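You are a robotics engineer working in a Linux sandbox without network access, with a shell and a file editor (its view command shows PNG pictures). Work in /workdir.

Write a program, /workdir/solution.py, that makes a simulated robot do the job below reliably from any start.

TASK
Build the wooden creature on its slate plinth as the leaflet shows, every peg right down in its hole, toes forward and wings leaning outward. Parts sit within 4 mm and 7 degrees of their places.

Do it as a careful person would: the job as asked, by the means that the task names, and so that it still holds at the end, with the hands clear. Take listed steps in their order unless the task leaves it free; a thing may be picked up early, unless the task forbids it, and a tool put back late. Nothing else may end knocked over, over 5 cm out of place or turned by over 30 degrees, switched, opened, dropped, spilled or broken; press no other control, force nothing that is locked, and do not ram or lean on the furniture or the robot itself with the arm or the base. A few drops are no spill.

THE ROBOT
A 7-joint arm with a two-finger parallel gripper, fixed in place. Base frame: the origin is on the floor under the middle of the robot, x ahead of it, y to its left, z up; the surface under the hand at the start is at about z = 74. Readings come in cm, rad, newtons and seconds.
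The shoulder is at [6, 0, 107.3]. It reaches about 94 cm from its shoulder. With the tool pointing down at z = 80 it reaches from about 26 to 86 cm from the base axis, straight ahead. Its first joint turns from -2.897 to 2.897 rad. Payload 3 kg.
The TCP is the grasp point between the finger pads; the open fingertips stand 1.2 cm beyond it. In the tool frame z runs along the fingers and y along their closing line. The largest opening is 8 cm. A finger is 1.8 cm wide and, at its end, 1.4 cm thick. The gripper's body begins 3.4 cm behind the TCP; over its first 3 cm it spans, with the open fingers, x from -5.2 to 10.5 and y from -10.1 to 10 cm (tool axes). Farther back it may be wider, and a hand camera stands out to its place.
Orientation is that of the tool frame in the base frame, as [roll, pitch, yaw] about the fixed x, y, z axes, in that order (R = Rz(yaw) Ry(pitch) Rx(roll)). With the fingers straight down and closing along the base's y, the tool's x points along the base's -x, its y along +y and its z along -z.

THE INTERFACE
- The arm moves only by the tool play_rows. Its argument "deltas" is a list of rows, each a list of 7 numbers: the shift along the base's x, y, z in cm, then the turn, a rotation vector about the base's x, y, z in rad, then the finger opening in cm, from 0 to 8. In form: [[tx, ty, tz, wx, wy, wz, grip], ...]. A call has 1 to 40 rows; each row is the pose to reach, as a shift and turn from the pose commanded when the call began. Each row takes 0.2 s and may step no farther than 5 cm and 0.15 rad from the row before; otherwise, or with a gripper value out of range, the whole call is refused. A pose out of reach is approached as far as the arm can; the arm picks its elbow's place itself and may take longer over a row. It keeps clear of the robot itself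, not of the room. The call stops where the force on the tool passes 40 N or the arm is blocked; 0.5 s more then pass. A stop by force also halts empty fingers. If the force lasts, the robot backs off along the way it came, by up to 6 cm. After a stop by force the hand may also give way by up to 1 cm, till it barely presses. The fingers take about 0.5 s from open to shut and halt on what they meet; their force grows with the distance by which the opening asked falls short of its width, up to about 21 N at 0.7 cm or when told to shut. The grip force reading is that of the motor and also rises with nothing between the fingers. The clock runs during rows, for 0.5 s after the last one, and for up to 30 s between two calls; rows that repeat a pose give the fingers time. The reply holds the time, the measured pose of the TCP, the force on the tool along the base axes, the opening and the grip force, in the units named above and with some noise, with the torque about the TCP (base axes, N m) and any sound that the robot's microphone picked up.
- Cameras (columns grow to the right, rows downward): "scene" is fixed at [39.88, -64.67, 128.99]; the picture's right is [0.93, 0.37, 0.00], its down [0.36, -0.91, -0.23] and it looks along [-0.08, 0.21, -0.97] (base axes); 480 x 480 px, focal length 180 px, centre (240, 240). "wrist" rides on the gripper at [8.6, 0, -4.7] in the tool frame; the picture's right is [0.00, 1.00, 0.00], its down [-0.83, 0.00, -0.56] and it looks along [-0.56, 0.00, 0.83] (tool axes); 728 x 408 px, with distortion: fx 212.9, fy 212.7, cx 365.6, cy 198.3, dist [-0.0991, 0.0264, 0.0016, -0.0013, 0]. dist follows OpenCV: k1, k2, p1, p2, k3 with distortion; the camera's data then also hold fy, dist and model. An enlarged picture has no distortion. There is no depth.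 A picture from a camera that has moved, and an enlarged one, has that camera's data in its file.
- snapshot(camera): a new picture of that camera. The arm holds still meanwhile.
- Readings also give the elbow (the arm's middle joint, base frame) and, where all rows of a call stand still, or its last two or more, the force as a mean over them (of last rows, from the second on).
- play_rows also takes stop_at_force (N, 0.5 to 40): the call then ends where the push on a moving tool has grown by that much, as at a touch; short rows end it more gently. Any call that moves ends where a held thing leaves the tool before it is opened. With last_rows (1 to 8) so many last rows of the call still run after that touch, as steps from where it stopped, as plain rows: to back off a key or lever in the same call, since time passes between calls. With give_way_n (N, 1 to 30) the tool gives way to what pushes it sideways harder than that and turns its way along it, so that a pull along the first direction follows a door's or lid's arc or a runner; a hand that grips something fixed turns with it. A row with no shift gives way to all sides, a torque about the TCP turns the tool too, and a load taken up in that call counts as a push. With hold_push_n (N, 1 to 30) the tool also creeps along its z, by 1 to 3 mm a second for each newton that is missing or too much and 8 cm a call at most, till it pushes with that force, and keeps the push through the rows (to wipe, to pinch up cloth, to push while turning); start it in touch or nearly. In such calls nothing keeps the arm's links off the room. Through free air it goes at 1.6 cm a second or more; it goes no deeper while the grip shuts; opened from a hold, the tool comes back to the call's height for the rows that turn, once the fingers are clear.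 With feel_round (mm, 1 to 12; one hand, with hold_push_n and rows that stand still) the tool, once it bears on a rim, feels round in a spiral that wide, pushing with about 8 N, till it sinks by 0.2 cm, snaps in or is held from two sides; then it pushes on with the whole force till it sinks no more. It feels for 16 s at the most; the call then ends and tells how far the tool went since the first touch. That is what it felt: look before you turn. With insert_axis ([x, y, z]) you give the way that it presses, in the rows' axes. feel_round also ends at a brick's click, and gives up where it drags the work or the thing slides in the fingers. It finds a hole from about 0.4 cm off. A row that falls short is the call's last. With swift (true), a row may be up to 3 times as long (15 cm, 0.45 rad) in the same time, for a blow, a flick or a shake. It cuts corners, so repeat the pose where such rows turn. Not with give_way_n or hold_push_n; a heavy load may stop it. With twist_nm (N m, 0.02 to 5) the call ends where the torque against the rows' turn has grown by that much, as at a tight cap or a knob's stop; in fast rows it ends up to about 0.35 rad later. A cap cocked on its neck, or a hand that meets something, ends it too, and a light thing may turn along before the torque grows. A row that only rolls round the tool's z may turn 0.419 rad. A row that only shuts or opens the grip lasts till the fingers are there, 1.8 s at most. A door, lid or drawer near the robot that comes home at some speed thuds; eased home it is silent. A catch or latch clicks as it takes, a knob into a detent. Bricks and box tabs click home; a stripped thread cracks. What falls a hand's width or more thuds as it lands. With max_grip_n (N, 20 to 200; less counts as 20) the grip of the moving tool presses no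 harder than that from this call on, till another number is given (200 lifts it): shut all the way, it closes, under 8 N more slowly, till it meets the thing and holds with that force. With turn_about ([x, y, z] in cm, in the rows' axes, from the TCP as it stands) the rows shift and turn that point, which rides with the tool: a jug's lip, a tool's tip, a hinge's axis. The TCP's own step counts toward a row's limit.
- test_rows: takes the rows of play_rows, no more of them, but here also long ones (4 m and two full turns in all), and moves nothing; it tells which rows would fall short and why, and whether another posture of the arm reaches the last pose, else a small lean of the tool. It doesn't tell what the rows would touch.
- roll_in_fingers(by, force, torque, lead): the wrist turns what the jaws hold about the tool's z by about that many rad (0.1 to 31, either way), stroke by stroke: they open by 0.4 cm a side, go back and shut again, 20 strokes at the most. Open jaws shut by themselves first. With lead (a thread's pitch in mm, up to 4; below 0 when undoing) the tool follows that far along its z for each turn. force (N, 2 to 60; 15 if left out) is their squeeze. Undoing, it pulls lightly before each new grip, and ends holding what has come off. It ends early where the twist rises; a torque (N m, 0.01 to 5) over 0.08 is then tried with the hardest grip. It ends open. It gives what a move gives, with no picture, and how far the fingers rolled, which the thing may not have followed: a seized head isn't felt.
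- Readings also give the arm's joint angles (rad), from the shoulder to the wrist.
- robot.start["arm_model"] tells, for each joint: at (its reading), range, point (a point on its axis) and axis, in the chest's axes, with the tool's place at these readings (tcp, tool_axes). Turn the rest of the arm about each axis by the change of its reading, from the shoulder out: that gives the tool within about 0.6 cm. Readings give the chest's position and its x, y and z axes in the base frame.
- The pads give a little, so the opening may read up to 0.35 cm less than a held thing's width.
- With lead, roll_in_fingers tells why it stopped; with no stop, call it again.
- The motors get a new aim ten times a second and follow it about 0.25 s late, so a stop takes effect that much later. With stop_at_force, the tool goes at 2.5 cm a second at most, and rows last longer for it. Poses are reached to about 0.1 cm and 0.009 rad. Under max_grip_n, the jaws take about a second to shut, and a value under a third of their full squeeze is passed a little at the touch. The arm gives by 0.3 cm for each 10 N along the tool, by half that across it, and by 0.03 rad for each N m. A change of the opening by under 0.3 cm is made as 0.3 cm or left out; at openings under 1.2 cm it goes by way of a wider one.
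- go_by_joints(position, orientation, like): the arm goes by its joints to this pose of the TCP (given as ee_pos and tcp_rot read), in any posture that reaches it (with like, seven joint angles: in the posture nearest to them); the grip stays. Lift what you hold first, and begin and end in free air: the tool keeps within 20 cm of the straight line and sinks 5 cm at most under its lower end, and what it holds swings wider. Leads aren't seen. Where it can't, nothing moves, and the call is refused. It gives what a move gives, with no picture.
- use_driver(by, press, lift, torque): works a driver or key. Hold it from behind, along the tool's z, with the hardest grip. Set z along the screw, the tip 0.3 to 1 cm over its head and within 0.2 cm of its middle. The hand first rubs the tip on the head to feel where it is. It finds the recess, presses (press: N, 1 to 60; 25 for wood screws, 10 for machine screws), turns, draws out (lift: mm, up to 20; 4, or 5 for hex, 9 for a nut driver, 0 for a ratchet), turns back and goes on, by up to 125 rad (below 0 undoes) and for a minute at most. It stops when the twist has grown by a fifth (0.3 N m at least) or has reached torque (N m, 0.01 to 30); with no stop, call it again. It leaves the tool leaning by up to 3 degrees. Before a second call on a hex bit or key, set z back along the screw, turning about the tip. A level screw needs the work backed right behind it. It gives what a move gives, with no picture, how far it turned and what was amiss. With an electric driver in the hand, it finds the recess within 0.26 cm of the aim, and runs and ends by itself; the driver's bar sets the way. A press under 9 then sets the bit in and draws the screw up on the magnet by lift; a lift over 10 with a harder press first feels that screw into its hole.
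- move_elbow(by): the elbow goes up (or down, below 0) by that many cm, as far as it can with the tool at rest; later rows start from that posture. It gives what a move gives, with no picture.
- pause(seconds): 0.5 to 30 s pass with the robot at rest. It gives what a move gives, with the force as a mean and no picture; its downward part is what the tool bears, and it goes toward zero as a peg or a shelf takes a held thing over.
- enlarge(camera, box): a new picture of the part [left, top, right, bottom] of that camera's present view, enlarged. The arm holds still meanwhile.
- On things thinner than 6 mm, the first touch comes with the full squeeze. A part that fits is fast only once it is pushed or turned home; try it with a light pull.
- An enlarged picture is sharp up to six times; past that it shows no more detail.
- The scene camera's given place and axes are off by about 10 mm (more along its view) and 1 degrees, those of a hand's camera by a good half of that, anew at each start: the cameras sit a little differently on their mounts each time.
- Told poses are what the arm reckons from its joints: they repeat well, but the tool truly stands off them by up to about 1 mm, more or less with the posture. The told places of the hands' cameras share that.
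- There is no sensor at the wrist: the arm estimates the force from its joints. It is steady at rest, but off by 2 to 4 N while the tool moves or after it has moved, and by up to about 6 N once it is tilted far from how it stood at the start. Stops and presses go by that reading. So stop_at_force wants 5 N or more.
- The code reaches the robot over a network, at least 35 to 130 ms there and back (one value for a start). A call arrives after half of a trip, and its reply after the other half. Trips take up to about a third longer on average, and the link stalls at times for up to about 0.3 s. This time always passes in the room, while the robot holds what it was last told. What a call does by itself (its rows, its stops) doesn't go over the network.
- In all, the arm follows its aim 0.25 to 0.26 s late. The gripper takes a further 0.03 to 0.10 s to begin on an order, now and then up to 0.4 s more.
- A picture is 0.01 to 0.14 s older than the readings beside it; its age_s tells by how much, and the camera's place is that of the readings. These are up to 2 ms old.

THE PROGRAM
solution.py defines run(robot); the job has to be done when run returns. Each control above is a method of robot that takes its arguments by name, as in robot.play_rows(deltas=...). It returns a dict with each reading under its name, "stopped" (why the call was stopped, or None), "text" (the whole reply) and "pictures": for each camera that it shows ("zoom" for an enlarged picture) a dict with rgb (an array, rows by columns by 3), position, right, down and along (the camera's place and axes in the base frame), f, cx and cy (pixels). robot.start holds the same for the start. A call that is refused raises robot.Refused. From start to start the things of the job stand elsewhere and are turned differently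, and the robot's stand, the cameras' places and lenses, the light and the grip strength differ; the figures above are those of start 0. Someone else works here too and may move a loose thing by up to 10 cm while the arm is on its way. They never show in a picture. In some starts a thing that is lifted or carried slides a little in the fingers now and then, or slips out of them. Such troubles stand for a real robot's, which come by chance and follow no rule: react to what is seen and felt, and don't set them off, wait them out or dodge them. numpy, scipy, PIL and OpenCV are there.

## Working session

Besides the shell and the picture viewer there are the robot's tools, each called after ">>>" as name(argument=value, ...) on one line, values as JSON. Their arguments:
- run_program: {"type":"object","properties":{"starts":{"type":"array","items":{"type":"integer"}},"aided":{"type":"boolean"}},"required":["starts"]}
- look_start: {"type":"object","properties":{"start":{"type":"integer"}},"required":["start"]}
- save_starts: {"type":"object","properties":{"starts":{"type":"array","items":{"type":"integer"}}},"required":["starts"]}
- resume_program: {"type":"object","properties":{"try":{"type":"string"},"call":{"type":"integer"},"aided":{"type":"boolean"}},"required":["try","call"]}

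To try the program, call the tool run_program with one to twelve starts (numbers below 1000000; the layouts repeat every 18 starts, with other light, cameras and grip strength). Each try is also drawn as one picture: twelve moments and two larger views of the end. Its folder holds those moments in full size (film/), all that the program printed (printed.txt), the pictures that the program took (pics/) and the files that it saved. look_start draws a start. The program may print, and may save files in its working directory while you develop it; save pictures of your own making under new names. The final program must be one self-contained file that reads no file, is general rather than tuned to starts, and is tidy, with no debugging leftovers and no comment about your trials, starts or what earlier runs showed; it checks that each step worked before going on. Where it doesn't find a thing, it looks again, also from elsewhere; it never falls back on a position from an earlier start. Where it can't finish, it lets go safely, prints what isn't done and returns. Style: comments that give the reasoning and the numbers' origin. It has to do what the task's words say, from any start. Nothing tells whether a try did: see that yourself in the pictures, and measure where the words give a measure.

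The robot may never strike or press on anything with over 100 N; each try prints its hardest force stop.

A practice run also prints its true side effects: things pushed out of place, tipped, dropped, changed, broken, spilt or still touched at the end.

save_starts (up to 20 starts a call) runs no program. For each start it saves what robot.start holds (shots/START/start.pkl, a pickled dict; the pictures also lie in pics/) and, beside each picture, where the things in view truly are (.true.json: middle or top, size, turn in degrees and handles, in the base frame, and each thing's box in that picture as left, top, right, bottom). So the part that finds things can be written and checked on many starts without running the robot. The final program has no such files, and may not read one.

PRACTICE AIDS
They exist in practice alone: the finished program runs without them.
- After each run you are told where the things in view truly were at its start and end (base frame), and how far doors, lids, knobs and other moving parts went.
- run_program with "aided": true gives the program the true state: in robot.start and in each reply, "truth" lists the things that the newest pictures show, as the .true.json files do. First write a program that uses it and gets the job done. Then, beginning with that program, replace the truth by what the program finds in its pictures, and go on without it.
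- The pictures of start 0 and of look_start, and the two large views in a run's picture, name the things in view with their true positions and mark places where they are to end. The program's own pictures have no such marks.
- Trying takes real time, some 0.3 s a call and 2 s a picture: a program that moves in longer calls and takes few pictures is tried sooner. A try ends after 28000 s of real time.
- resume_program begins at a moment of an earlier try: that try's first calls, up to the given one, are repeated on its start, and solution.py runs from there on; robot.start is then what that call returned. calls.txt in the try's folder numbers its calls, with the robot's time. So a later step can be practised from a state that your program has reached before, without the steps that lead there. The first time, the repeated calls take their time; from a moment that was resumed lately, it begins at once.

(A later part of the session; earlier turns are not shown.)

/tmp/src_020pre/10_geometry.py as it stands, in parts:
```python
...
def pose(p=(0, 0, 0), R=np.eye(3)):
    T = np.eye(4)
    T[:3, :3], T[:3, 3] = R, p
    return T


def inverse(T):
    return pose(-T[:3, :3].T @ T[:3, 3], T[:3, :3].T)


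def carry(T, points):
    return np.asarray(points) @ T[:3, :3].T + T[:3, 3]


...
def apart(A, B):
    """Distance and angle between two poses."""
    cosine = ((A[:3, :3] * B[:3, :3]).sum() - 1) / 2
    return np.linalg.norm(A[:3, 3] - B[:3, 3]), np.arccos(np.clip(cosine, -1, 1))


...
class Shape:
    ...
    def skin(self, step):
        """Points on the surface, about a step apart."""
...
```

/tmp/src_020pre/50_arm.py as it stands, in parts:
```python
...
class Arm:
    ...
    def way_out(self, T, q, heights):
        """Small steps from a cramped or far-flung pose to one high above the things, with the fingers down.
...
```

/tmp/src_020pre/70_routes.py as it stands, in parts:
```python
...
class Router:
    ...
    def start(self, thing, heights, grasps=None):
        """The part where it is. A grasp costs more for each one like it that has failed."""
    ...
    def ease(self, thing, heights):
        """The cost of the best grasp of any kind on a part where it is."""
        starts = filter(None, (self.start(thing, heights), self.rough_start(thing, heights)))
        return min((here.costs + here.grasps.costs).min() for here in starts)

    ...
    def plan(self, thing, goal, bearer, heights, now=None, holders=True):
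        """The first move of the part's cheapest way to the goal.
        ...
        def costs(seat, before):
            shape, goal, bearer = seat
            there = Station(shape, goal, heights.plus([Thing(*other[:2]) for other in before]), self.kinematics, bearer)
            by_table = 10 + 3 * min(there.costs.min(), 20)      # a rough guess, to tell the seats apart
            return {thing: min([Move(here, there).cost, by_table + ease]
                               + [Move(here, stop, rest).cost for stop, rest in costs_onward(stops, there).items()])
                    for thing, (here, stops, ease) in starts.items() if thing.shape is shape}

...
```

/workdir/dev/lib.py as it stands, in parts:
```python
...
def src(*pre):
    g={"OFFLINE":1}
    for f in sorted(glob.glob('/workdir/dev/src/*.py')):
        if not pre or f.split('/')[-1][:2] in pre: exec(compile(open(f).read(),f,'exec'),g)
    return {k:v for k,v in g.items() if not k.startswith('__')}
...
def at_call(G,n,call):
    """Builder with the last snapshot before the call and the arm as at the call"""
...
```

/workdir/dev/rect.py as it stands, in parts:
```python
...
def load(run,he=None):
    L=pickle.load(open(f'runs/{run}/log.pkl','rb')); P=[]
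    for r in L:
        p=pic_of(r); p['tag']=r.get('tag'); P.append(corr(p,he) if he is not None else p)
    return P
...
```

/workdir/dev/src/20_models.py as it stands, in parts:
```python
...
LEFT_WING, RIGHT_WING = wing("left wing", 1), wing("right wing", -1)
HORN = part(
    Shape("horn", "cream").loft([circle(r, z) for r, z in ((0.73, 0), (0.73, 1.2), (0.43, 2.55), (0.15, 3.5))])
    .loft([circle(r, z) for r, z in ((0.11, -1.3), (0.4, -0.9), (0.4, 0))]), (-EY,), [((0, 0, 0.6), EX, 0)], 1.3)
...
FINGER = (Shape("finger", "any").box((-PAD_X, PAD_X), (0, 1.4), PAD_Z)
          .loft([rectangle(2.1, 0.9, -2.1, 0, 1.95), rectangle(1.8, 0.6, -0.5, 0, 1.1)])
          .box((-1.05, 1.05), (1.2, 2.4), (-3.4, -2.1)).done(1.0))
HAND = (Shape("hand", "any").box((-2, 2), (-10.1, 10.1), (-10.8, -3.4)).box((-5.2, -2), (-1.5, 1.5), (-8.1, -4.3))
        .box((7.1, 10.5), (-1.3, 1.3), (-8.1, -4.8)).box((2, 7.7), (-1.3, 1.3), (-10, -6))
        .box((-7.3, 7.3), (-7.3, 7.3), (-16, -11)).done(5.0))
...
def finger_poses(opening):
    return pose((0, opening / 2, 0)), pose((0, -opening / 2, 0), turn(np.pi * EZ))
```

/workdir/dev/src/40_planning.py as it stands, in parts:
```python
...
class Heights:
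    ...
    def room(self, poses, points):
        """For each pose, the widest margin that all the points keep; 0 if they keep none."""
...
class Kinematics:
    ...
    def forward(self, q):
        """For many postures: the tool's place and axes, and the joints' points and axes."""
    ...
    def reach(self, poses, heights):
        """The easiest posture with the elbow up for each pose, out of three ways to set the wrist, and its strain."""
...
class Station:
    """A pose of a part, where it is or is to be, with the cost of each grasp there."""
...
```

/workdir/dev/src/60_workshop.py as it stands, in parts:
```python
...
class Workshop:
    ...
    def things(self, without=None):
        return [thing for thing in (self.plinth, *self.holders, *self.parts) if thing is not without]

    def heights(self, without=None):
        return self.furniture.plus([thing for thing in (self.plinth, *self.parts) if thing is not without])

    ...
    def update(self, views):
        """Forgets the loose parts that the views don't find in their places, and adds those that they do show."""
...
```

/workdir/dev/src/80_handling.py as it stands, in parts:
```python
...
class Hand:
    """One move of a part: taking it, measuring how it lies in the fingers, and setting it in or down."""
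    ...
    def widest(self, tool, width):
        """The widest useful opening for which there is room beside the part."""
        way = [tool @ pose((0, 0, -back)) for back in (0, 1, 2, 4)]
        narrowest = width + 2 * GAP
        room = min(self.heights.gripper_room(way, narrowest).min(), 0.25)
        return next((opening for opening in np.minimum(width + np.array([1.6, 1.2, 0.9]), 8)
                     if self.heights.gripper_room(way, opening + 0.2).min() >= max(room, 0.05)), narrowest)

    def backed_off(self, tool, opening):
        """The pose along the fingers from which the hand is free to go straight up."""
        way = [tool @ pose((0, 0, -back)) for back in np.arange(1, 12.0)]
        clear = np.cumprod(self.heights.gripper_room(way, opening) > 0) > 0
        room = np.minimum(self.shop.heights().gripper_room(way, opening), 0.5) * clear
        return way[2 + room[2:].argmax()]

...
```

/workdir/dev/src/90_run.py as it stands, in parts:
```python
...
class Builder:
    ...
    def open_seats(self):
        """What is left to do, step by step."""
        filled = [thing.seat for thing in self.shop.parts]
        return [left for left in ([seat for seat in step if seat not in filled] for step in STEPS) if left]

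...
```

```bash
cd /workdir/runs; for s in 20:780:900 23:60:105 24:65:95 24:405:470; do IFS=: read n a b <<< $s; echo "=== $n"; awk -v a=$a -v b=$b '{k=substr($1,2)+0} k>=a&&k<=b' 020_start$n/log.txt | cut -c1-200; done
```

```text
=== 20
[781]     elbow [-0.22 -0.22 -0.  ] [0.02 0.  ] 
[785]     elbow [-0.22 -0.22 -0.  ] [0.03 0.  ] 
[786] inspect horn 3 [('horn', 0.88)]
[786]   moved by ([-0.01, 0.02, 0.02], [0.006, -0.005, -0.07]) [67.41 30.55 75.3 ]
[786] MOVE horn 8.0 p0 w1.5 g1.3 t8/84 c2.6/1.6 head
[788]     by way out
[794]     elbow [-0.13 -0.13 -0.07] [0.02 0.  ] 
[797]   before grasp 0.91 ([0.02, 0.03, -0.01], [0.004, 0.001, -0.0])
[799] TROUBLE the fingers met something on their way to the horn
[801]     by way out
[804]     by joints
[810] searched, lacking []
[819] inspect horn 3 [('horn', 0.92)]
[819]   moved by ([-0.0, 0.02, 0.01], [0.001, -0.002, -0.018]) [67.4  30.56 75.32]
[819] MOVE horn 10.4 p-1 w1.5 g1.2 t10/4 c0.7/0.2 table
[820]     by way out
[821]     by joints
[822] TROUBLE the arm finds no way there
[824]     by way out
[827]     by joints
[833] searched, lacking []
[842] inspect horn 3 [('horn', 0.9)]
[842]   moved by ([-0.0, -0.01, 0.0], [-0.001, -0.0, 0.102]) [67.41 30.56 75.32]
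[842] MOVE horn 9.8 p0 w1.5 g1.3 t10/83 c2.2/3.8 head
[846]   before grasp 0.93 ([0.01, 0.0, -0.01], [-0.003, 0.0, -0.001])
[848] TROUBLE the fingers met something on their way to the horn
[855] searched, lacking []
[864] inspect horn 3 [('horn', 0.9)]
[864]   moved by ([-0.01, -0.02, 0.01], [0.002, 0.001, -0.111]) [67.41 30.56 75.3 ]
[864] MOVE horn 10.2 p-1 w1.5 g1.3 t15/12 c0.6/0.1 table
[866]     by way out
[869]     by joints
[872]   before grasp 0.97 ([0.02, 0.03, -0.01], [0.004, 0.003, 0.0])
[875]   at grasp ([0.01, -0.01, 0.03], [0.002, -0.001, 0.001]) [ 0.7 -1.2  1.9]
[876]   shut 1.29 1.46 [ 0.8 -1.3  1.8]
[878]   in hand 0.95 ([0.0, -0.01, -0.01], [0.002, 0.0, -0.003]) 1.29
[879]     by way out
[880] TROUBLE the arm was stopped on its way up (stopped in row 6: the held thing left the tool; the commanded pose is now the measured one)
[883]     by way out
[886]     by joints
[892]   forgets horn [63.8 28.4 75.7]
[892] searched, lacking []
=== 23
[67] inspect front leg 3 [('front leg', 0.91)]
[67]   moved by ([0.02, -0.01, -0.02], [0.002, -0.001, -0.022]) [70.22 26.8  75.38]
[67] MOVE front leg 8.6 p0 w2.4 g0.8 t23/68 c0.5/1.9 holder
[71]     elbow [0.43 0.24 0.03] [0.03 0.  ] 
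[73]   before grasp 0.87 ([0.02, 0.02, 0.0], [0.0, 0.003, -0.001])
[79]   at grasp ([0.01, 0.05, 0.03], [0.002, -0.001, -0.001]) [ 0.3 -0.9 -0.2]
[80]   shut 2.28 2.37 [ 0.4 -1.  -0.4]
[82]   in hand 0.74 ([-0.01, 0.02, -0.0], [-0.003, 0.006, 0.007]) 2.28
[85]     elbow [-0.41 -0.27 -0.04] [0.09 0.  ] 
[88]   in hand 0.62 ([0.07, -0.02, 0.05], [0.003, -0.023, -0.005]) 2.28
[88]   slid? 0.84 ([0.17, -0.06, 0.02], [0.004, 0.124, -0.01])
[88]   bearer 0.64 ([-0.04, -0.03, -0.0], [0.0, 0.0, 0.0])
[89]   over hole ([-0.02, -0.03, 1.5], [-0.003, 0.002, 0.001]) [ 0.2 -0.6 -0.2]
[90]   down ([-0.01, -0.12, 0.9], [-0.001, 0.001, 0.001]) [-0.3 -0.4  1.2] stopped in row 11: the force o
[91]   felt ([0.15, -0.1, -0.5], [0.003, -0.003, -0.018]) [-0.4 -0.4  1.2] stopped in row 2: it sank and bears again, or is held from two sides; the commanded pose is now the measured one
[91] TROUBLE the front leg slipped out of the fingers
[96]     elbow [-0.22 -0.22  0.  ] [0.07 0.  ] 
[100]   forgets front leg [65.2 17.8 76.8]
[100] searched, lacking []
[103]     elbow [-0.39 -0.2  -0.04] [0.05 0.  ] 
=== 24
[65] inspect front leg 3 [('front leg', 0.96)]
[65]   moved by ([-0.01, 0.01, 0.03], [0.008, 0.002, -0.031]) [65.28 18.77 75.35]
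[65] MOVE front leg 5.7 p0 w2.4 g0.9 t30/60 c1.2/1.2 plinth
[67]     by way out
[70]     by joints
[73]   before grasp 0.88 ([0.01, 0.06, 0.03], [0.005, 0.002, -0.004])
[79]   at grasp ([0.02, -0.01, -0.15], [-0.006, 0.006, -0.01]) [5.5 1.  7.3]
[80]   shut 2.33 2.37 [ 4.  -2.7  7.9]
[81] TROUBLE the front leg did not come up freely
[87]     elbow [-0.53 -0.44  0.  ] [0.03 0.  ] 
[91]     elbow [-0.34 -0.07  0.01] [0.02 0.  ] 
[92]   forgets front leg [67.1 19.  76.8]
[92] searched, lacking []
=== 24
[413] inspect orange crest 3 [('orange crest', 0.9)]
[413]   moved by ([0.03, 0.03, 0.05], [-0.002, -0.006, -0.002]) [ 56.04 -30.53  76.66]
[413] MOVE orange crest 3.3 p0 w0.7 g0.5 t1/0 c0.1/0.2 body
[417]     elbow [0.47 0.35 0.01] [0.02 0.  ] 
[419]   before grasp 1.0 ([0.0, 0.03, -0.0], [0.006, 0.001, 0.005])
[425]   at grasp ([0.0, -0.01, 0.05], [-0.002, 0.005, 0.001]) [ 0.5 -1.7  0. ]
[426]   shut 0.65 0.68 [-0.3 -2.3 -0.1]
[428]   in hand 0.8 ([0.03, -0.0, 0.0], [0.002, 0.014, 0.001]) 0.65
[430]     !! heard: thud
[430] TROUBLE the arm was stopped on its way (stopped in row 13: the held thing left the tool; the commanded pose is now the measured one)
[435]     elbow [0.62 0.47 0.05] [0.05 0.  ] 
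[439]     elbow [0.91 0.91 0.62] [0.03 0.  ] 
[445]     elbow [0.68 0.21 0.02] [0.05 0.  ] 
[452] review red crest 0.78 ([0.01, 0.01, -0.0], [0.008, 0.006, -0.006])
[458]   forgets orange crest [ 56.7 -21.9  74.8]
```

```bash
cd /workdir/runs; for s in 26:815:846 27:120:145 27:740:815 27:995:1135; do IFS=: read n a b <<< $s; echo "=== $n"; awk -v a=$a -v b=$b '{k=substr($1,2)+0} k>=a&&k<=b' 020_start$n/log.txt | cut -c1-200; done
```

```text
=== 26
[817]   forgets head [58.7 40.9 76.3]
[817] searched, lacking []
[823]     elbow [0.31 0.05 0.  ] [0.04 0.  ] 
[827] inspect head 3 [('head', 0.91)]
[827]   moved by ([0.03, -0.0, 0.0], [-0.003, 0.002, 0.001]) [61.12 46.49 76.32]
[827] MOVE head 3.3 p0 w3.8 g0.5 t8/8 c0.2/0.1 neck
[831]   before grasp 1.0 ([-0.01, -0.04, 0.0], [0.003, -0.004, -0.001])
[837]   at grasp ([-0.04, 0.03, 0.07], [-0.001, 0.002, -0.007]) [-0.4  0.5 -0.5]
[838]   shut 3.81 3.8 [-1.3  0.6  0.2]
[840]   in hand 0.97 ([0.01, 0.01, 0.12], [-0.0, -0.002, 0.001]) 3.81
[842]     !! heard: thud
[842] TROUBLE the arm was stopped on its way (stopped in row 7: the held thing left the tool; the commanded pose is now the measured one)
=== 27
[126]     elbow [-0.4  -0.02 -0.03] [0.03 0.  ] 
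[127] inspect front leg 3 [('front leg', 0.86)]
[127]   moved by ([-0.01, -0.02, -0.02], [-0.007, -0.007, -0.009]) [ 38.33 -29.79  74.71]
[127] MOVE front leg 7.7 p0 w2.4 g0.9 t30/60 c0.7/0.8 holder
[131]     elbow [0.78 0.5  0.1 ] [0.01 0.  ] 
[133]   before grasp 0.89 ([-0.12, 0.02, 0.01], [0.005, 0.024, 0.002])
[136]   at grasp ([0.02, 0.0, 0.02], [-0.005, 0.004, 0.004]) [ 0.3 -0.2  0.7]
[137]   shut 2.29 2.37 [ 0.3 -0.4  1.9]
[139]   in hand 0.73 ([0.06, -0.02, 0.07], [0.004, -0.003, -0.001]) 2.29
[141]     !! heard: thud
[141] TROUBLE the arm was stopped on its way (stopped in row 11: the held thing left the tool; the commanded pose is now the measured one)
=== 27
[742]   in hand 0.96 ([-0.25, 0.05, 0.07], [0.013, 0.004, 0.058]) 4.14
[742]   bearer 1.0 ([-0.05, -0.02, -0.01], [-0.001, -0.0, -0.001])
[745]   over hole ([0.01, 0.0, 2.08], [0.004, 0.003, 0.006]) [0.  2.2 1.2]
[746]   down ([-0.05, 0.05, 0.07], [0.005, 0.001, 0.005]) [-0.1  3.3  4.3] 
[747]   in hand 0.98 ([-0.01, 0.04, 0.02], [0.0, -0.007, 0.001]) 4.14
[747]   seen ([-0.0, 0.03, 0.06], [-0.001, 0.002, 0.004])
[748]   opened 5.86 [0.3 2.  1.6]
[749]     by way out
[750]     by joints
[754]     by way out
[757]     by joints
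[763] inspect left wing 3 [('left wing', 0.93), ('right wing', 0.11)]
[763]   moved by ([0.03, 0.05, -0.03], [-0.012, -0.011, -0.004]) [ 76.18 -23.03  79.44]
[763] MOVE left wing 5.1 p1 w0.6 g1.5 t23/22 c0.7/0.3 body
[767]     elbow [ 0.19  0.19 -0.06] [0.02 0.  ] 
[770]   before grasp 0.96 ([-0.01, 0.02, 0.0], [0.007, -0.003, 0.004])
[773]   at grasp ([0.01, 0.02, 0.01], [0.003, -0.0, -0.004]) [ 2.4  0.  -1.6]
[774]   shut 0.58 0.58 [ 2.4 -1.4 -1.1]
[776]   in hand 0.78 ([-0.06, -0.0, 0.01], [0.004, -0.007, 0.0]) 0.58
[780]   in hand 0.8 ([-0.01, 0.03, 0.01], [-0.005, 0.001, 0.004]) 0.58
[780]   bearer 0.82 ([0.0, -0.02, -0.01], [0.002, 0.0, 0.0])
[785]   over hole ([-0.12, -0.07, 2.52], [-0.011, 0.002, -0.005]) [-5.7 -1.7 30.3]
[786]   down ([-0.18, -0.25, 2.1], [-0.018, 0.006, -0.005]) [-0.7 -1.3  5.2] stopped in row 4: the force on
[787]   felt ([0.07, -0.27, 2.05], [-0.019, 0.013, 0.025]) [-1.  -3.8 10.4] 
[788]   in hand 0.87 ([-0.01, -0.01, 0.03], [-0.002, 0.005, 0.002]) 0.58
[788]   seen ([0.09, -0.28, 2.03], [-0.02, 0.008, 0.024])
[791]   in hand 0.82 ([-0.0, 0.0, 0.0], [0.001, -0.0, 0.002]) 0.58
[791]   bearer 0.8 ([0.08, -0.04, 0.0], [0.003, 0.0, -0.004])
[796]   over hole ([-0.02, 0.06, 2.08], [-0.0, 0.005, -0.01]) [ 1.8  0.1 -0.3]
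[797]   down ([-0.03, 0.04, 2.0], [-0.004, -0.001, -0.007]) [ 0.9 -0.2  0.2] stopped in row 7: the force on
[798]   felt ([-0.34, -0.14, 1.82], [0.003, -0.006, 0.018]) [0.4 1.  6.4] 
[799]   in hand 0.86 ([0.02, -0.02, 0.03], [0.0, 0.013, 0.001]) 0.58
[799]   seen ([-0.23, -0.12, 1.8], [0.003, -0.018, 0.02])
[802]   in hand 0.83 ([0.04, 0.03, 0.01], [-0.001, 0.009, 0.004]) 0.58
[802]   bearer 0.84 ([-0.09, -0.12, -0.01], [0.0, 0.0, -0.007])
[807]   over hole ([0.01, -0.04, 2.05], [0.001, 0.005, 0.002]) [ 1.4  0.8 -1.6]
[808]   down ([-0.02, 0.01, 1.86], [0.004, 0.003, 0.003]) [1.3 0.5 1.5] stopped in row 8: the force on
[809]   felt ([-0.46, 0.26, 1.65], [-0.01, -0.0, 0.041]) [ 2.5 -0.4  5.2] 
[810]   in hand 0.84 ([0.04, -0.0, 0.04], [-0.005, 0.018, 0.001]) 0.58
[810]   seen ([-0.29, 0.24, 1.65], [-0.014, -0.018, 0.044])
[812] TROUBLE the left wing does not go into its hole
=== 27
[995]   opened 5.86 [ 0.8 -0.2 -1.1]
[1005] inspect right wing 3 [('right wing', 0.98)]
[1005]   moved by ([-0.04, -0.04, -0.04], [0.004, 0.004, -0.001]) [ 75.8  -10.5   76.99]
[1005] MOVE right wing 5.8 p3 w4.2 g1.7 t53/53 c0.8/0.8 body
[1009]   before grasp 0.99 ([-0.01, -0.02, 0.02], [0.0, -0.001, -0.0])
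[1014]   at grasp ([0.03, -0.02, 0.01], [0.007, 0.0, 0.002]) [-0.2  1.   1.2]
[1015]   shut 4.14 4.23 [-0.2  1.   1.2]
[1017]   in hand 0.93 ([0.11, -0.03, 0.04], [-0.036, 0.011, 0.065]) 4.14
[1018]     by way out
[1019]     !! heard: thud
[1019] TROUBLE the arm was stopped on its way up (stopped in row 12: the held thing left the tool; the commanded pose is now the measured one)
[1036] review left wing 0.9 ([-0.01, -0.05, -0.02], [0.0, 0.001, 0.002])
[1036] review neck 0.87 ([0.07, -0.12, -0.05], [-0.003, 0.002, -0.015])
[1036] review tail 0.77 ([0.16, -0.03, 0.03], [-0.005, 0.008, -0.002])
[1036] review orange crest 0.59 ([0.15, -0.09, -0.01], [0.002, 0.012, -0.017])
[1036] review red crest 0.59 ([0.11, -0.04, 0.07], [0.012, 0.01, -0.018])
[1042]   forgets right wing [ 63.  -11.8  77.6]
[1042] searched, lacking []
[1051] inspect right wing 3 [('right wing', 0.96)]
[1051]   moved by ([-0.02, 0.03, -0.03], [0.001, 0.002, 0.003]) [67.94 -4.49 75.13]
[1051] MOVE right wing 11.7 p-1 w5.0 g2.4 t34/35 c0.6/0.4 table
[1055]     elbow [ 0.12  0.12 -0.03] [0.02 0.  ] 
[1058]   before grasp 0.98 ([0.02, 0.02, -0.0], [0.012, -0.004, 0.002])
[1064]   at grasp ([-0.01, 0.03, -0.03], [-0.003, 0.0, 0.001]) [ 3.1  0.  -3. ]
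[1065]   shut 0.0 5.02 [ 3.9 -0.9 -0.8]
[1065] TROUBLE the fingers did not close on the right wing as they should
[1073]   forgets right wing [67.9 -4.5 75.1]
[1073] searched, lacking []
[1082] inspect right wing 3 [('right wing', 0.96)]
[1082]   moved by ([-0.03, 0.04, 0.01], [0.01, 0.002, -0.013]) [67.62 -4.94 75.16]
[1082] MOVE right wing 12.1 p-1 w4.3 g1.7 t34/34 c1.6/0.4 table
[1086]   before grasp 0.98 ([0.04, 0.01, 0.02], [0.005, -0.001, 0.0])
[1092]   at grasp ([-0.07, -0.01, 0.04], [-0.003, 0.003, 0.001]) [ 3.4  0.7 -2. ]
[1093]   shut 4.11 4.27 [ 3.5  1.1 -2.6]
[1095]   in hand 0.96 ([0.13, -0.05, 0.02], [-0.005, -0.007, 0.051]) 4.11
[1098]   in hand 0.95 ([-0.0, 0.04, -0.02], [-0.001, 0.0, 0.002]) 4.11
[1099]   laid ([-0.1, -0.09, -0.0], [-0.0, 0.003, 0.003]) [-1.   1.   2.2] 
[1100]   opened 5.9 [-1.   1.1  1.8]
[1110]     elbow [-0.3  -0.3  -0.04] [0.06 0.  ] 
[1113] inspect right wing 3 [('right wing', 0.97)]
[1113]   moved by ([-0.08, -0.02, 0.02], [0.004, 0.003, 0.001]) [ 75.83 -10.56  76.96]
[1113] MOVE right wing 6.8 p3 w4.2 g1.7 t53/53 c1.8/0.8 body
[1117]   before grasp 0.98 ([0.01, -0.05, -0.01], [-0.003, -0.001, -0.001])
[1123]   at grasp ([-0.07, 0.04, 0.02], [0.001, 0.005, -0.001]) [ 0.6 -0.9  1.8]
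[1124]   shut 4.14 4.23 [ 0.7 -0.8  1.8]
[1126]   in hand 0.93 ([0.02, -0.01, -0.01], [-0.033, 0.005, 0.061]) 4.14
[1127]     by way out
[1130]     by joints
[1131]     !! heard: thud, thud
[1132]     REFUSED play_rows row 1 steps farther than a row can; nothing moved
[1132] TROUBLE row 1 steps farther than a row can; nothing moved
```

```bash
cd /workdir/runs; tail -42 020_start23/log.txt | cut -c1-200; echo; tail -50 020_start26/log.txt | cut -c1-200 | head -40; cat ../dev/calls.py ../dev/showcalls.py
```

```text
[743] searched, lacking []
[744]     by way out
[747]     by joints
[756]     elbow [0.44 0.35 0.  ] [0.01 0.  ] 
[757] inspect left wing 3 [('left wing', 0.93), ('right wing', 0.63)]
[757]   moved by ([0.02, 0.01, -0.0], [-0.001, 0.0, -0.001]) [ 81.77 -25.09  74.71]
[757] MOVE left wing 14.8 p-1 w2.6 g1.4 t0/2 c0.6/0.1 table
[758]     by way out
[758] TROUBLE the arm finds no way
[762]     elbow [0.37 0.37 0.  ] [0.02 0.  ] 
[766]     elbow [ 0.55  0.47 -0.  ] [0.03 0.  ] 
[769] searched, lacking []
[770]     by way out
[773]     by joints
[782]     elbow [0.55 0.44 0.  ] [0.07 0.  ] 
[783] inspect left wing 3 [('left wing', 0.93), ('right wing', 0.63)]
[783]   moved by ([0.01, -0.0, 0.01], [0.002, 0.0, -0.001]) [ 81.77 -25.08  74.72]
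[783] MOVE left wing 14.6 p-1 w2.6 g1.4 t0/2 c0.4/0.1 table
[784]     by way out
[784] TROUBLE the arm finds no way
[788]     elbow [0.47 0.31 0.  ] [0.04 0.  ] 
[792]     elbow [ 0.53  0.4  -0.  ] [0.07 0.  ] 
[795] searched, lacking []
[796]     by way out
[799]     by joints
[805]     elbow [0.38 0.24 0.  ] [0.09 0.  ] 
[809]     elbow [0.54 0.15 0.  ] [0.06 0.  ] 
[810] inspect left wing 3 [('left wing', 0.92), ('right wing', 0.64)]
[810]   moved by ([-0.02, -0.02, -0.0], [0.001, -0.001, 0.0]) [ 81.76 -25.1   74.74]
[810] MOVE left wing 14.6 p-1 w2.6 g1.4 t0/2 c0.4/0.1 table
[811]     by way out
[811] TROUBLE the arm finds no way
[818]     elbow [ 0.36  0.13 -0.  ] [0.17 0.  ] 
[819] searched, lacking []
[820]     by way out
[823]     by joints
[832]     elbow [0.44 0.34 0.  ] [0.11 0.  ] 
[833] inspect left wing 3 [('left wing', 0.91), ('right wing', 0.64)]
[833]   moved by ([-0.0, 0.0, -0.0], [-0.001, 0.001, 0.005]) [ 81.75 -25.1   74.75]
[833] MOVE left wing 14.7 p-1 w2.6 g1.4 t0/2 c0.4/0.1 table
[834]     by way out
[834] TROUBLE the arm finds no way

[996] searched, lacking []
[1000]     by way out
[1003]     by joints
[1007]     by way out
[1012]     elbow [0.4  0.16 0.  ] [0.04 0.  ] 
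[1015] inspect horn 3 [('horn', 0.78)]
[1015]   moved by ([-0.03, 0.0, 0.01], [0.012, 0.009, -0.015]) [79.57 44.07 75.36]
[1015] MOVE horn inf p0 w1.5 g0.7 t91/2 cinf/inf head
[1015] TROUBLE there is no way to take the horn to its seat
[1021]     elbow [ 0.3   0.3  -0.01] [0.05 0.  ] 
[1022] searched, lacking []
[1026]     by way out
[1029]     by joints
[1033]     by way out
[1038]     elbow [0.41 0.17 0.  ] [0.06 0.  ] 
[1041] inspect horn 3 [('horn', 0.79)]
[1041]   moved by ([-0.01, -0.01, -0.01], [-0.006, -0.0, 0.154]) [79.55 44.08 75.36]
[1041] MOVE horn inf p0 w1.5 g0.7 t90/2 cinf/inf head
[1041] TROUBLE there is no way to take the horn to its seat
[1047]     elbow [ 0.3   0.3  -0.01] [0.05 0.  ] 
[1048] searched, lacking []
[1052]     by way out
[1055]     by joints
[1059]     by way out
[1064]     elbow [0.43 0.17 0.  ] [0.05 0.  ] 
[1067] inspect horn 3 [('horn', 0.73)]
[1067]   moved by ([0.02, -0.03, 0.01], [0.013, -0.005, -0.184]) [79.57 44.07 75.32]
[1067] MOVE horn inf p0 w1.5 g0.7 t91/2 cinf/inf head
[1067] TROUBLE there is no way to take the horn to its seat
[1073]     elbow [ 0.27  0.27 -0.01] [0.02 0.  ] 
[1074] searched, lacking []
[1078]     by way out
[1081]     by joints
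[1088]     elbow [0.57 0.51 0.  ] [0.03 0.  ] 
[1089] inspect horn 3 [('horn', 0.79)]
[1089]   moved by ([-0.02, -0.01, 0.0], [-0.017, 0.003, 0.046]) [79.56 44.06 75.34]
[1089] MOVE horn inf p0 w1.5 g0.7 t90/2 cinf/inf head
[1089] TROUBLE there is no way to take the horn to its seat
[1092]     elbow [0.55 0.37 0.  ] [0.07 0.  ] 
[1096]     elbow [ 0.42  0.28 -0.01] [0.02 0.  ] 
# calls.py RUN:START from to
from lib import *
from scipy.spatial.transform import Rotation as Ro
L=pickle.load(open(rundir(sys.argv[1])+'/rec.pkl','rb')); last=None
for k,(n,kw,r) in enumerate(L):
    if isinstance(r,str): print(k,n,'REFUSED',r); continue
    if int(sys.argv[2])<=k<=int(sys.argv[3]):
        if n=='play_rows':
            d=np.array(kw['deltas'][-1]); got=np.r_[np.array(r['ee_pos'])-last['ee_pos'],(Ro.from_euler('xyz',r['tcp_rot'])*Ro.from_euler('xyz',last['tcp_rot']).inv()).as_rotvec()]
            print(k,len(kw['deltas']),{a:b for a,b in kw.items() if a!='deltas'} or '',d[:3].round(2),d[3:6],'err',(got-d[:6])[:3].round(2),(got-d[:6])[3:],'F',r['wrist_force'],'op',r['opening'],(r['stopped'] or '')[:30])
            if len(sys.argv)>4: print(r['text'].split('chest axes')[-1][60:])
        else: print(k,n)
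    if r.get('ee_pos') is not None: last=r
# showcalls.py RUN:START call... : montage of the pictures of those calls
from lib import *
L=pickle.load(open(rundir(sys.argv[1])+'/rec.pkl','rb')); ims=[]
for k in sys.argv[2:]:
    r=L[int(k)][2]
    for p in r['pictures'].values():
        im=cv2.imdecode(p['rgb'],1)[...,::-1].copy(); cv2.putText(im,k,(5,25),0,.8,(0,255,255),2); ims.append(im)
sheet(ims,h=310)
```

View /workdir/runs/020_start23/film.png

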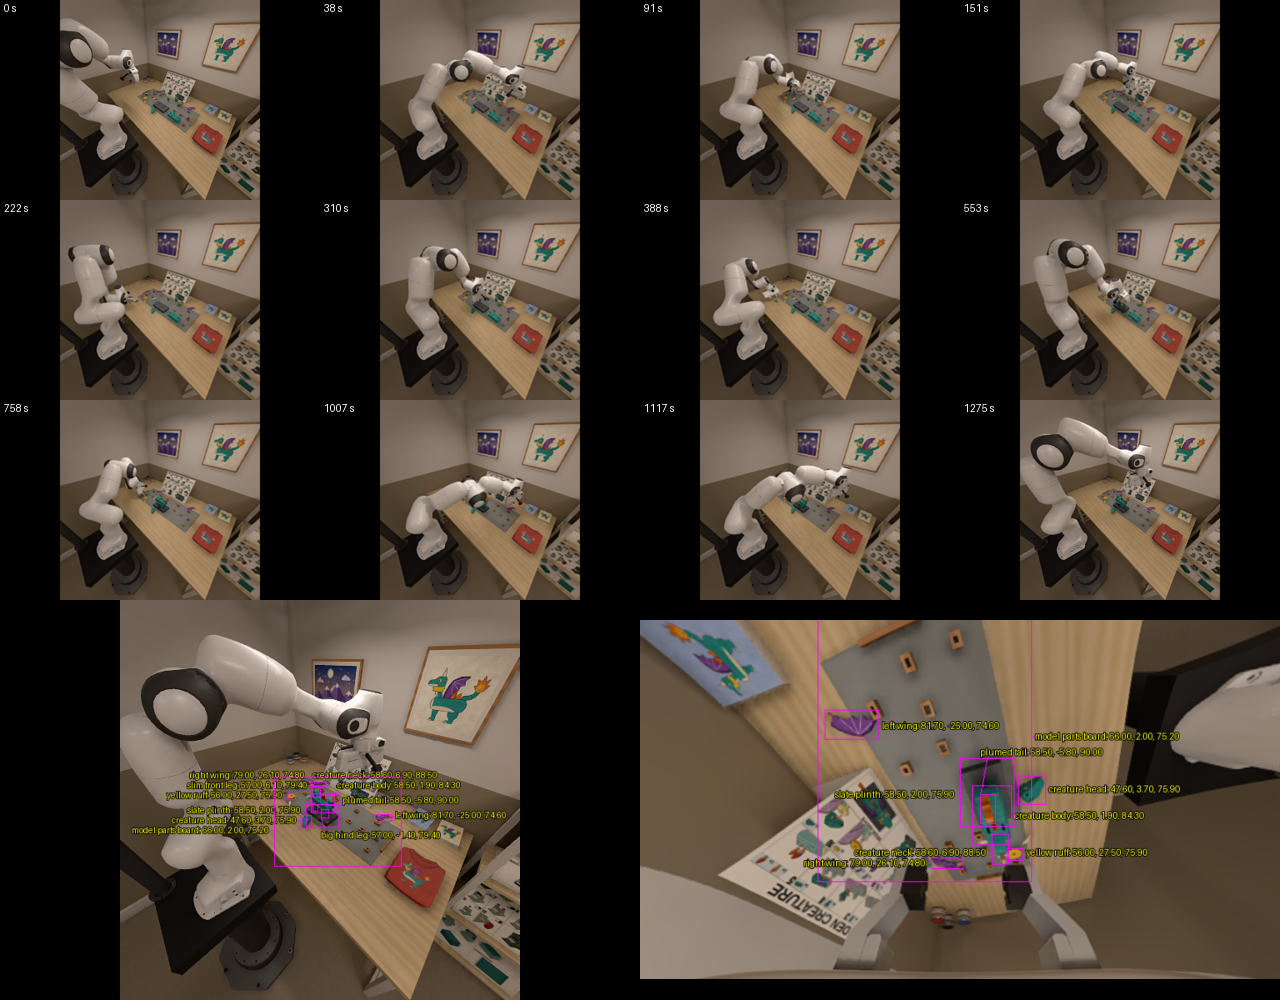

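```bash
cd /workdir/dev; export OMP_NUM_THREADS=1; cat > d1.py <<'E'
from lib import *
G=src(); globals().update(G)
b=at_call(G,'20:23',757); w=b.shop; arm=w.arm
t=[p for p in w.parts if p.shape is LEFT_WING][0]
seat=[s for s in b.open_seats()[0] if s[0] is LEFT_WING][0]; shape,goal,bearer=b.goal(seat)
m=b.router.plan(t,goal,bearer,w.heights(without=t)); print(m.dev)
h=Hand(w,t,m); tool=t.T@m.on_part; op=h.widest(tool,m.width); B=h.backed_off(tool,op); print(tool,op,apart(B,tool))
H=w.heights(); arm.grip=arm.opening=op
for d in range(0,12):
    P=tool@pose((0,0,-d)); q,s=arm.kinematics.reach([P],H); print(d,q.round(2),s,arm.room([P],H))
try: print(len(arm.way_out(B,arm.kinematics.reach([B],H)[0][0],H)[0]))
except Trouble as e: print(e)
E
python d1.py; cat > d2.py <<'E'
from lib import *
G=src(); globals().update(G)
b=at_call(G,'20:26',1015); w=b.shop; arm=w.arm
for t in [p for p in w.parts if p.shape is HORN]:
  H=w.heights(without=t); here=b.router.start(t,H); print(t.middle,'here',here.costs.min(),np.isfinite(here.costs).sum(),b.router.ease(t,H))
  for seat in b.open_seats()[0]:
    shape,goal,bearer=b.goal(seat); there=Station(HORN,goal,H,arm.kinematics,bearer); print(' there',there.costs.min(),np.isfinite(there.costs).sum())
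    m=b.router.plan(t,goal,bearer,H); print(' ',m.dev)
print([ (p.shape.name,p.T[:3,3].round(1)) for p in w.parts])
E
python d2.py
```

```text
14.6 p-1 w2.6 g1.4 t0/2 c0.4/0.1 table
[[ -0.609   0.793  -0.     85.272]
 [  0.793   0.609   0.    -26.392]
 [ -0.     -0.     -1.     75.625]
 [  0.      0.      0.      1.   ]] 4.239683008193969 (np.float64(3.0), np.float64(0.0))
0 [[-0.32  1.65  0.    0.53 -0.    1.57  0.59]] [inf] [0.5]
1 [[-0.32  1.65  0.    0.53 -0.    1.49  0.59]] [inf] [0.5]
2 [[-0.32  1.27  0.    0.68 -0.    1.2   0.6 ]] [inf] [1.5]
3 [[-0.32  1.15  0.    0.89 -0.    1.11  0.6 ]] [inf] [1.8]
4 [[-0.32  1.15  0.    1.   -0.    1.12  0.6 ]] [inf] [1.8]
5 [[-0.32  1.63  0.    0.53 -0.    1.49  0.59]] [inf] [1.8]
6 [[-0.32  1.63  0.    0.53 -0.    1.51  0.59]] [inf] [1.8]
7 [[-0.32  1.65  0.    0.53 -0.    1.6   0.59]] [inf] [1.8]
8 [[-0.32  1.65  0.    0.53 -0.    1.61  0.59]] [inf] [1.8]
9 [[-0.32  1.65  0.    0.53 -0.    1.61  0.59]] [inf] [1.8]
10 [[-0.32  1.64  0.    0.53 -0.    1.62  0.59]] [inf] [1.8]
11 [[-0.32  1.63  0.    0.53 -0.    1.63  0.59]] [inf] [1.8]
the arm finds no way
[42.822 58.103 74.724] here 0.2020964793434316 660 0.8769525622782136
 there 0.20060469258021696 544
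  5.6 p0 w1.5 g1.0 t20/77 c0.5/1.6 head
 there 0.20062629460042453 534
  5.5 p0 w1.5 g1.0 t20/74 c0.5/1.5 head
[79.588 44.09  75.367] here inf 0 inf
 there 0.20060469258021696 544
  inf p0 w1.5 g0.7 t90/2 cinf/inf head
 there 0.20062629460042453 534
  inf p0 w1.5 g0.7 t90/2 cinf/inf head
[('body', array([58.5, 26.9, 81.8])), ('neck', array([58.5, 31.3, 86.8])), ('front leg', array([57. , 31. , 77.2])), ('hind leg', array([57. , 23.6, 77.2])), ('hind leg', array([60. , 23.6, 77.2])), ('tail', array([58.6, 22.3, 86.9])), ('front leg', array([60. , 31. , 77.2])), ('left wing', array([56.9, 28.4, 86.8])), ('right wing', array([60.1, 28.4, 86.8])), ('red crest', array([58.5, 26.5, 86.8])), ('orange crest', array([58.5, 24.2, 86.8])), ('ruff', array([58.5, 32.9, 90. ])), ('horn', array([41.8, 57.6, 74.8])), ('horn', array([79.2, 45.1, 75.4])), ('head', array([58.4, 33. , 90.8]))]
```

```bash
cd /workdir/dev; python calls.py 20:27 1014 1020; python calls.py 20:27 1123 1133; python calls.py 20:27 780 788; python showcalls.py 20:27 1016 1125 779 787 790 798; grep -n "" ../runs/020_start27/calls.txt | sed -n '1016,1021p;1127,1134p' | cut -c1-150
```

```text
1014 2  [0. 0. 0.] [0. 0. 0.] err [0. 0. 0.] [0. 0. 0.] F [-0.2, 1.0, 1.2] op 4.14 
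1015 5 {'stop_at_force': 20} [0.  0.  1.5] [-0. -0. -0.] err [ 0.08 -0.02  0.05] [0. 0. 0.] F [-0.6, -0.9, 2.3] op 4.14 
1016 enlarge
1017 test_rows
1018 19  [-11.2   0.9  31. ] [-0.926  0.054  0.   ] err [  1.33  -0.21 -14.04] [ 0.126 -0.014 -0.004] F [1.4, -0.3, -0.8] op 0.0 stopped in row 12: the held th
1019 2  [0. 0. 0.] [0. 0. 0.] err [0.03 0.02 0.04] [0. 0. 0.] F [1.2, -0.5, -0.7] op 0.99 
1020 8 {'stop_at_force': 15} [-0.05 -0.38  2.98] [0. 0. 0.] err [-0.06 -0.08  0.03] [0. 0. 0.] F [-0.2, -1.5, 0.6] op 0.99 
1131 play_rows REFUSED row 1 steps farther than a row can; nothing moved
1123 2  [0. 0. 0.] [0. 0. 0.] err [ 0.   -0.01  0.01] [0. 0. 0.] F [0.7, -0.8, 1.8] op 4.14 
1124 5 {'stop_at_force': 20} [0.  0.  1.5] [0. 0. 0.] err [-0.01  0.01  0.01] [-0.002 -0.     0.001] F [1.0, -0.3, 0.1] op 4.14 
1125 enlarge
1126 test_rows
1127 20  [-12.61   1.14  32.41] [-0.929  0.063 -0.   ] err [-0.04  0.02 -0.03] [ 0.004  0.001 -0.006] F [3.7, -0.3, -1.0] op 4.14 
1128 test_rows
1129 test_rows
1130 go_by_joints
1131 play_rows REFUSED row 1 steps farther than a row can; nothing moved
1132 2  [0. 0. 0.] [0. 0. 0.] err [-0.01 -0.02  0.  ] [0. 0. 0.] F [2.0, -1.0, 0.2] op 0.99 
1133 8 {'stop_at_force': 15} [0.02 0.   3.  ] [0. 0. 0.] err [-0.06  0.02  0.01] [0. 0. 0.] F [0.3, 0.4, -0.9] op 0.99 
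780 2 {'stop_at_force': 10} [-0.02 -0.03 -0.48] [0.005 0.005 0.004] err [ 0.06 -0.06  0.48] [ 0.002 -0.001 -0.003] F [-0.6, -0.4, 1.6] op 0.58 stopped in row 2: the force on
781 1  [-0.05  0.04 -0.36] [0. 0. 0.] err [-0.   -0.04  0.34] [ 0.001 -0.007 -0.002] F [-1.3, -0.3, 8.4] op 0.58 
782 1  [-0.05  0.03 -0.36] [0. 0. 0.] err [ 0.04 -0.02  0.36] [ 0.    -0.004 -0.   ] F [-2.7, 0.0, 14.7] op 0.58 
783 1  [ 0.    0.05 -0.46] [-0.003  0.011  0.005] err [0.04 0.01 0.45] [-0.006 -0.006  0.   ] F [-5.4, -0.6, 25.3] op 0.58 
784 1  [-0.06  0.03 -0.34] [0. 0. 0.] err [ 0.03 -0.14  0.29] [ 0.004 -0.005 -0.005] F [-5.7, -1.7, 30.3] op 0.58 
785 26 {'stop_at_force': 10} [-0.01  0.   -2.57] [0. 0. 0.] err [ 0.15 -0.04  2.14] [-0.003 -0.007  0.   ] F [-0.7, -1.3, 5.2] op 0.58 stopped in row 4: the force on
786 2 {'hold_push_n': 8, 'feel_round': 3, 'insert_axis': [-0.0023322836378703786, 0.00040810811991967794, -0.9999971969464646]} [0. 0. 0.] [0. 0. 0.] err [ 0.04  0.24 -0.04] [-0.008 -0.001  0.03 ] F [-1.0, -3.8, 10.4] op 0.58 
787 enlarge
788 2  [ 0.  -0.   0.6] [0. 0. 0.] err [-0.06  0.16 -0.4 ] [ 0.006  0.007 -0.011] F [2.5, -0.3, 0.1] op 0.58 
1131 play_rows REFUSED row 1 steps farther than a row can; nothing moved
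1016:1016 1434.1 s enlarge
1017:1017 1434.3 s test_rows
1018:1018 1437.6 s play_rows
1019:1019 1438.8 s play_rows
1020:1020 1440.9 s play_rows
1021:1021 1441.1 s test_rows
1127:1127 1565.9 s play_rows
1128:1128 1566.0 s test_rows
1129:1129 1566.1 s test_rows
1130:1130 1570.2 s go_by_joints
1131:1131 1571.4 s play_rows
1132:1132 1573.6 s play_rows
1133:1133 1573.8 s test_rows
1134:1134 1575.1 s play_rows
```

View /workdir/dev/t.png

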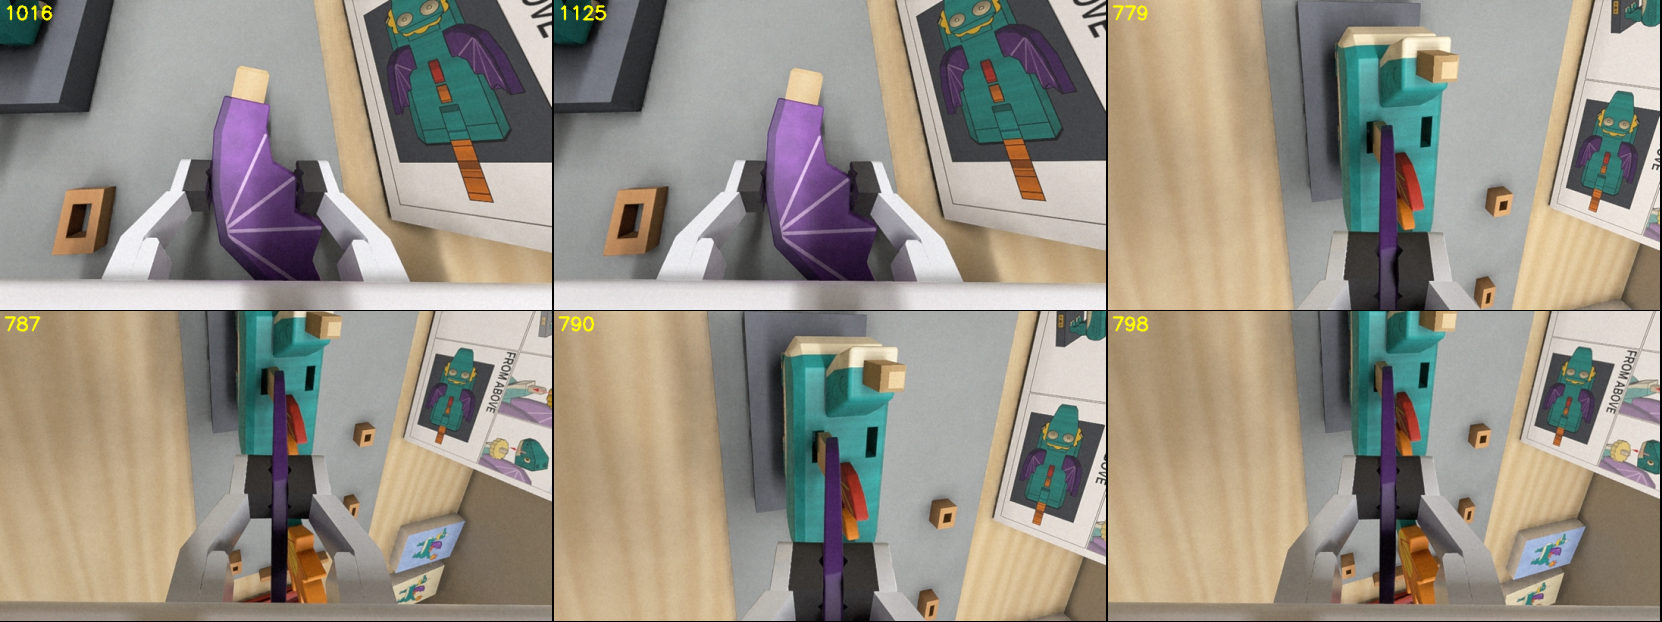

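```bash
cd /workdir/dev; export OMP_NUM_THREADS=1; cat > d3.py <<'E'
from lib import *
G=src(); globals().update(G)
b=at_call(G,sys.argv[1],int(sys.argv[2])); w=b.shop; arm=w.arm; K=arm.kinematics
print('q',arm.q,'T',arm.T)
p,R,points,axes=K.forward(arm.q[None]); print(points[0])
fore=(points[:, None, 4] + (K.FOREARM * (K.back, K.left)) @ axes[:, 4:6])[0]; wrist=(p[:, None] - np.array([[17], [21], [25]]) * R[:, None, :, 2])[0]
print(np.vstack([fore,wrist]))
for t in w.things():
    S=carry(t.T,t.shape.skin(.4)); d=np.linalg.norm(S[:,None]-np.vstack([fore,wrist])[None],axis=2)
    L=carry(inverse(arm.T),S); hd=np.min([(L@pl[:,:3].T+pl[:,3]).max(1) for pl in HAND.planes],0)
    fd=np.min([(carry(inverse(F),L)@pl[:,:3].T+pl[:,3]).max(1) for pl in FINGER.planes for F in finger_poses(arm.opening)],0)
    if d.min()<11 or hd.min()<4 or fd.min()<2: print(t.shape.name,'ball',d.min().round(1),d.min(0).argmin(),'hand',hd.min().round(2),L[hd.argmin()],'finger',fd.min().round(2),L[fd.argmin()])
E
python d3.py 20:27 780; grep -n "hardest\|40 N" ../runs/020_start27/*.txt | head; python - <<'E'
import pickle
L=pickle.load(open('/workdir/runs/020_start27/rec.pkl','rb'))
for k,(n,kw,r) in enumerate(L):
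    if not isinstance(r,str) and r.get('stopped') and 'stop_at_force' not in kw and 'feel_round' not in kw: print(k,n,r['stopped'][:100],r['wrist_force'])
print(L[784][2]['text'][:1500])
E
```

```text
q [-0.218 -0.054  0.253  2.543  0.663  0.452  0.993] T [[-0.075  0.962  0.261 55.25 ]
 [ 0.964  0.003  0.266  2.19 ]
 [ 0.255  0.271 -0.928 95.31 ]
 [ 0.     0.     0.     1.   ]]
[[  6.      0.01  107.31 ]
 [  6.      0.01  107.31 ]
 [  4.333   0.374 138.864]
 [ 12.564   0.673 139.292]
 [ 42.391   1.363 113.746]
 [ 42.391   1.363 113.746]
 [ 52.651  -0.4   104.609]]
[[ 19.366   0.97  143.973]
 [ 23.002   1.032 139.2  ]
 [ 26.637   1.094 134.428]
 [ 29.898   1.551 130.631]
 [ 33.389   2.412 127.017]
 [ 34.774   4.841 128.103]
 [ 37.111   3.679 123.583]
 [ 38.496   6.108 124.67 ]
 [ 41.137   4.95  119.751]
 [ 42.522   7.379 120.838]
 [ 41.93    0.554 113.384]
 [ 44.469   5.007 115.376]
 [ 46.316   8.245 116.825]
 [ 50.816  -2.262 111.103]
 [ 49.767  -3.324 114.814]
 [ 48.718  -4.386 118.525]]
140 play_rows stopped in row 11: the held thing left the tool; the commanded pose is now the measured one [-0.6, -0.4, 1.1]
1018 play_rows stopped in row 12: the held thing left the tool; the commanded pose is now the measured one [1.4, -0.3, -0.8]
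1064 play_rows stopped in row 1: the force on the tool passed its limit at 40 N (the readings are from after the st [3.9, -0.9, -0.8]
1130 go_by_joints the held thing left the tool; the commanded pose is now the measured one [2.1, -0.8, 0.0]
t: 1088.0
ee_pos: [55.2, 2.15, 95.23]
tcp_rot: [2.847, -0.253, 1.649]
wrist_force: [-5.7, -1.7, 30.3]
ft_torque: [0.14, -0.13, -0.03]
opening: 0.58
gripper_force: 30.6
joint angles: [-0.215, -0.052, 0.253, 2.548, 0.672, 0.436, 0.984]
elbow: [12.6, 0.72, 139.32]
joints allow a turn about the tool's z of: [1.047, -4.538]
chest position: [-0.05, -0.02, 107.29]
chest axes: [[1.0, 0.0, 0.0007], [0.0, 1.0, 0.0001], [-0.0007, -0.0001, 1.0]]
```

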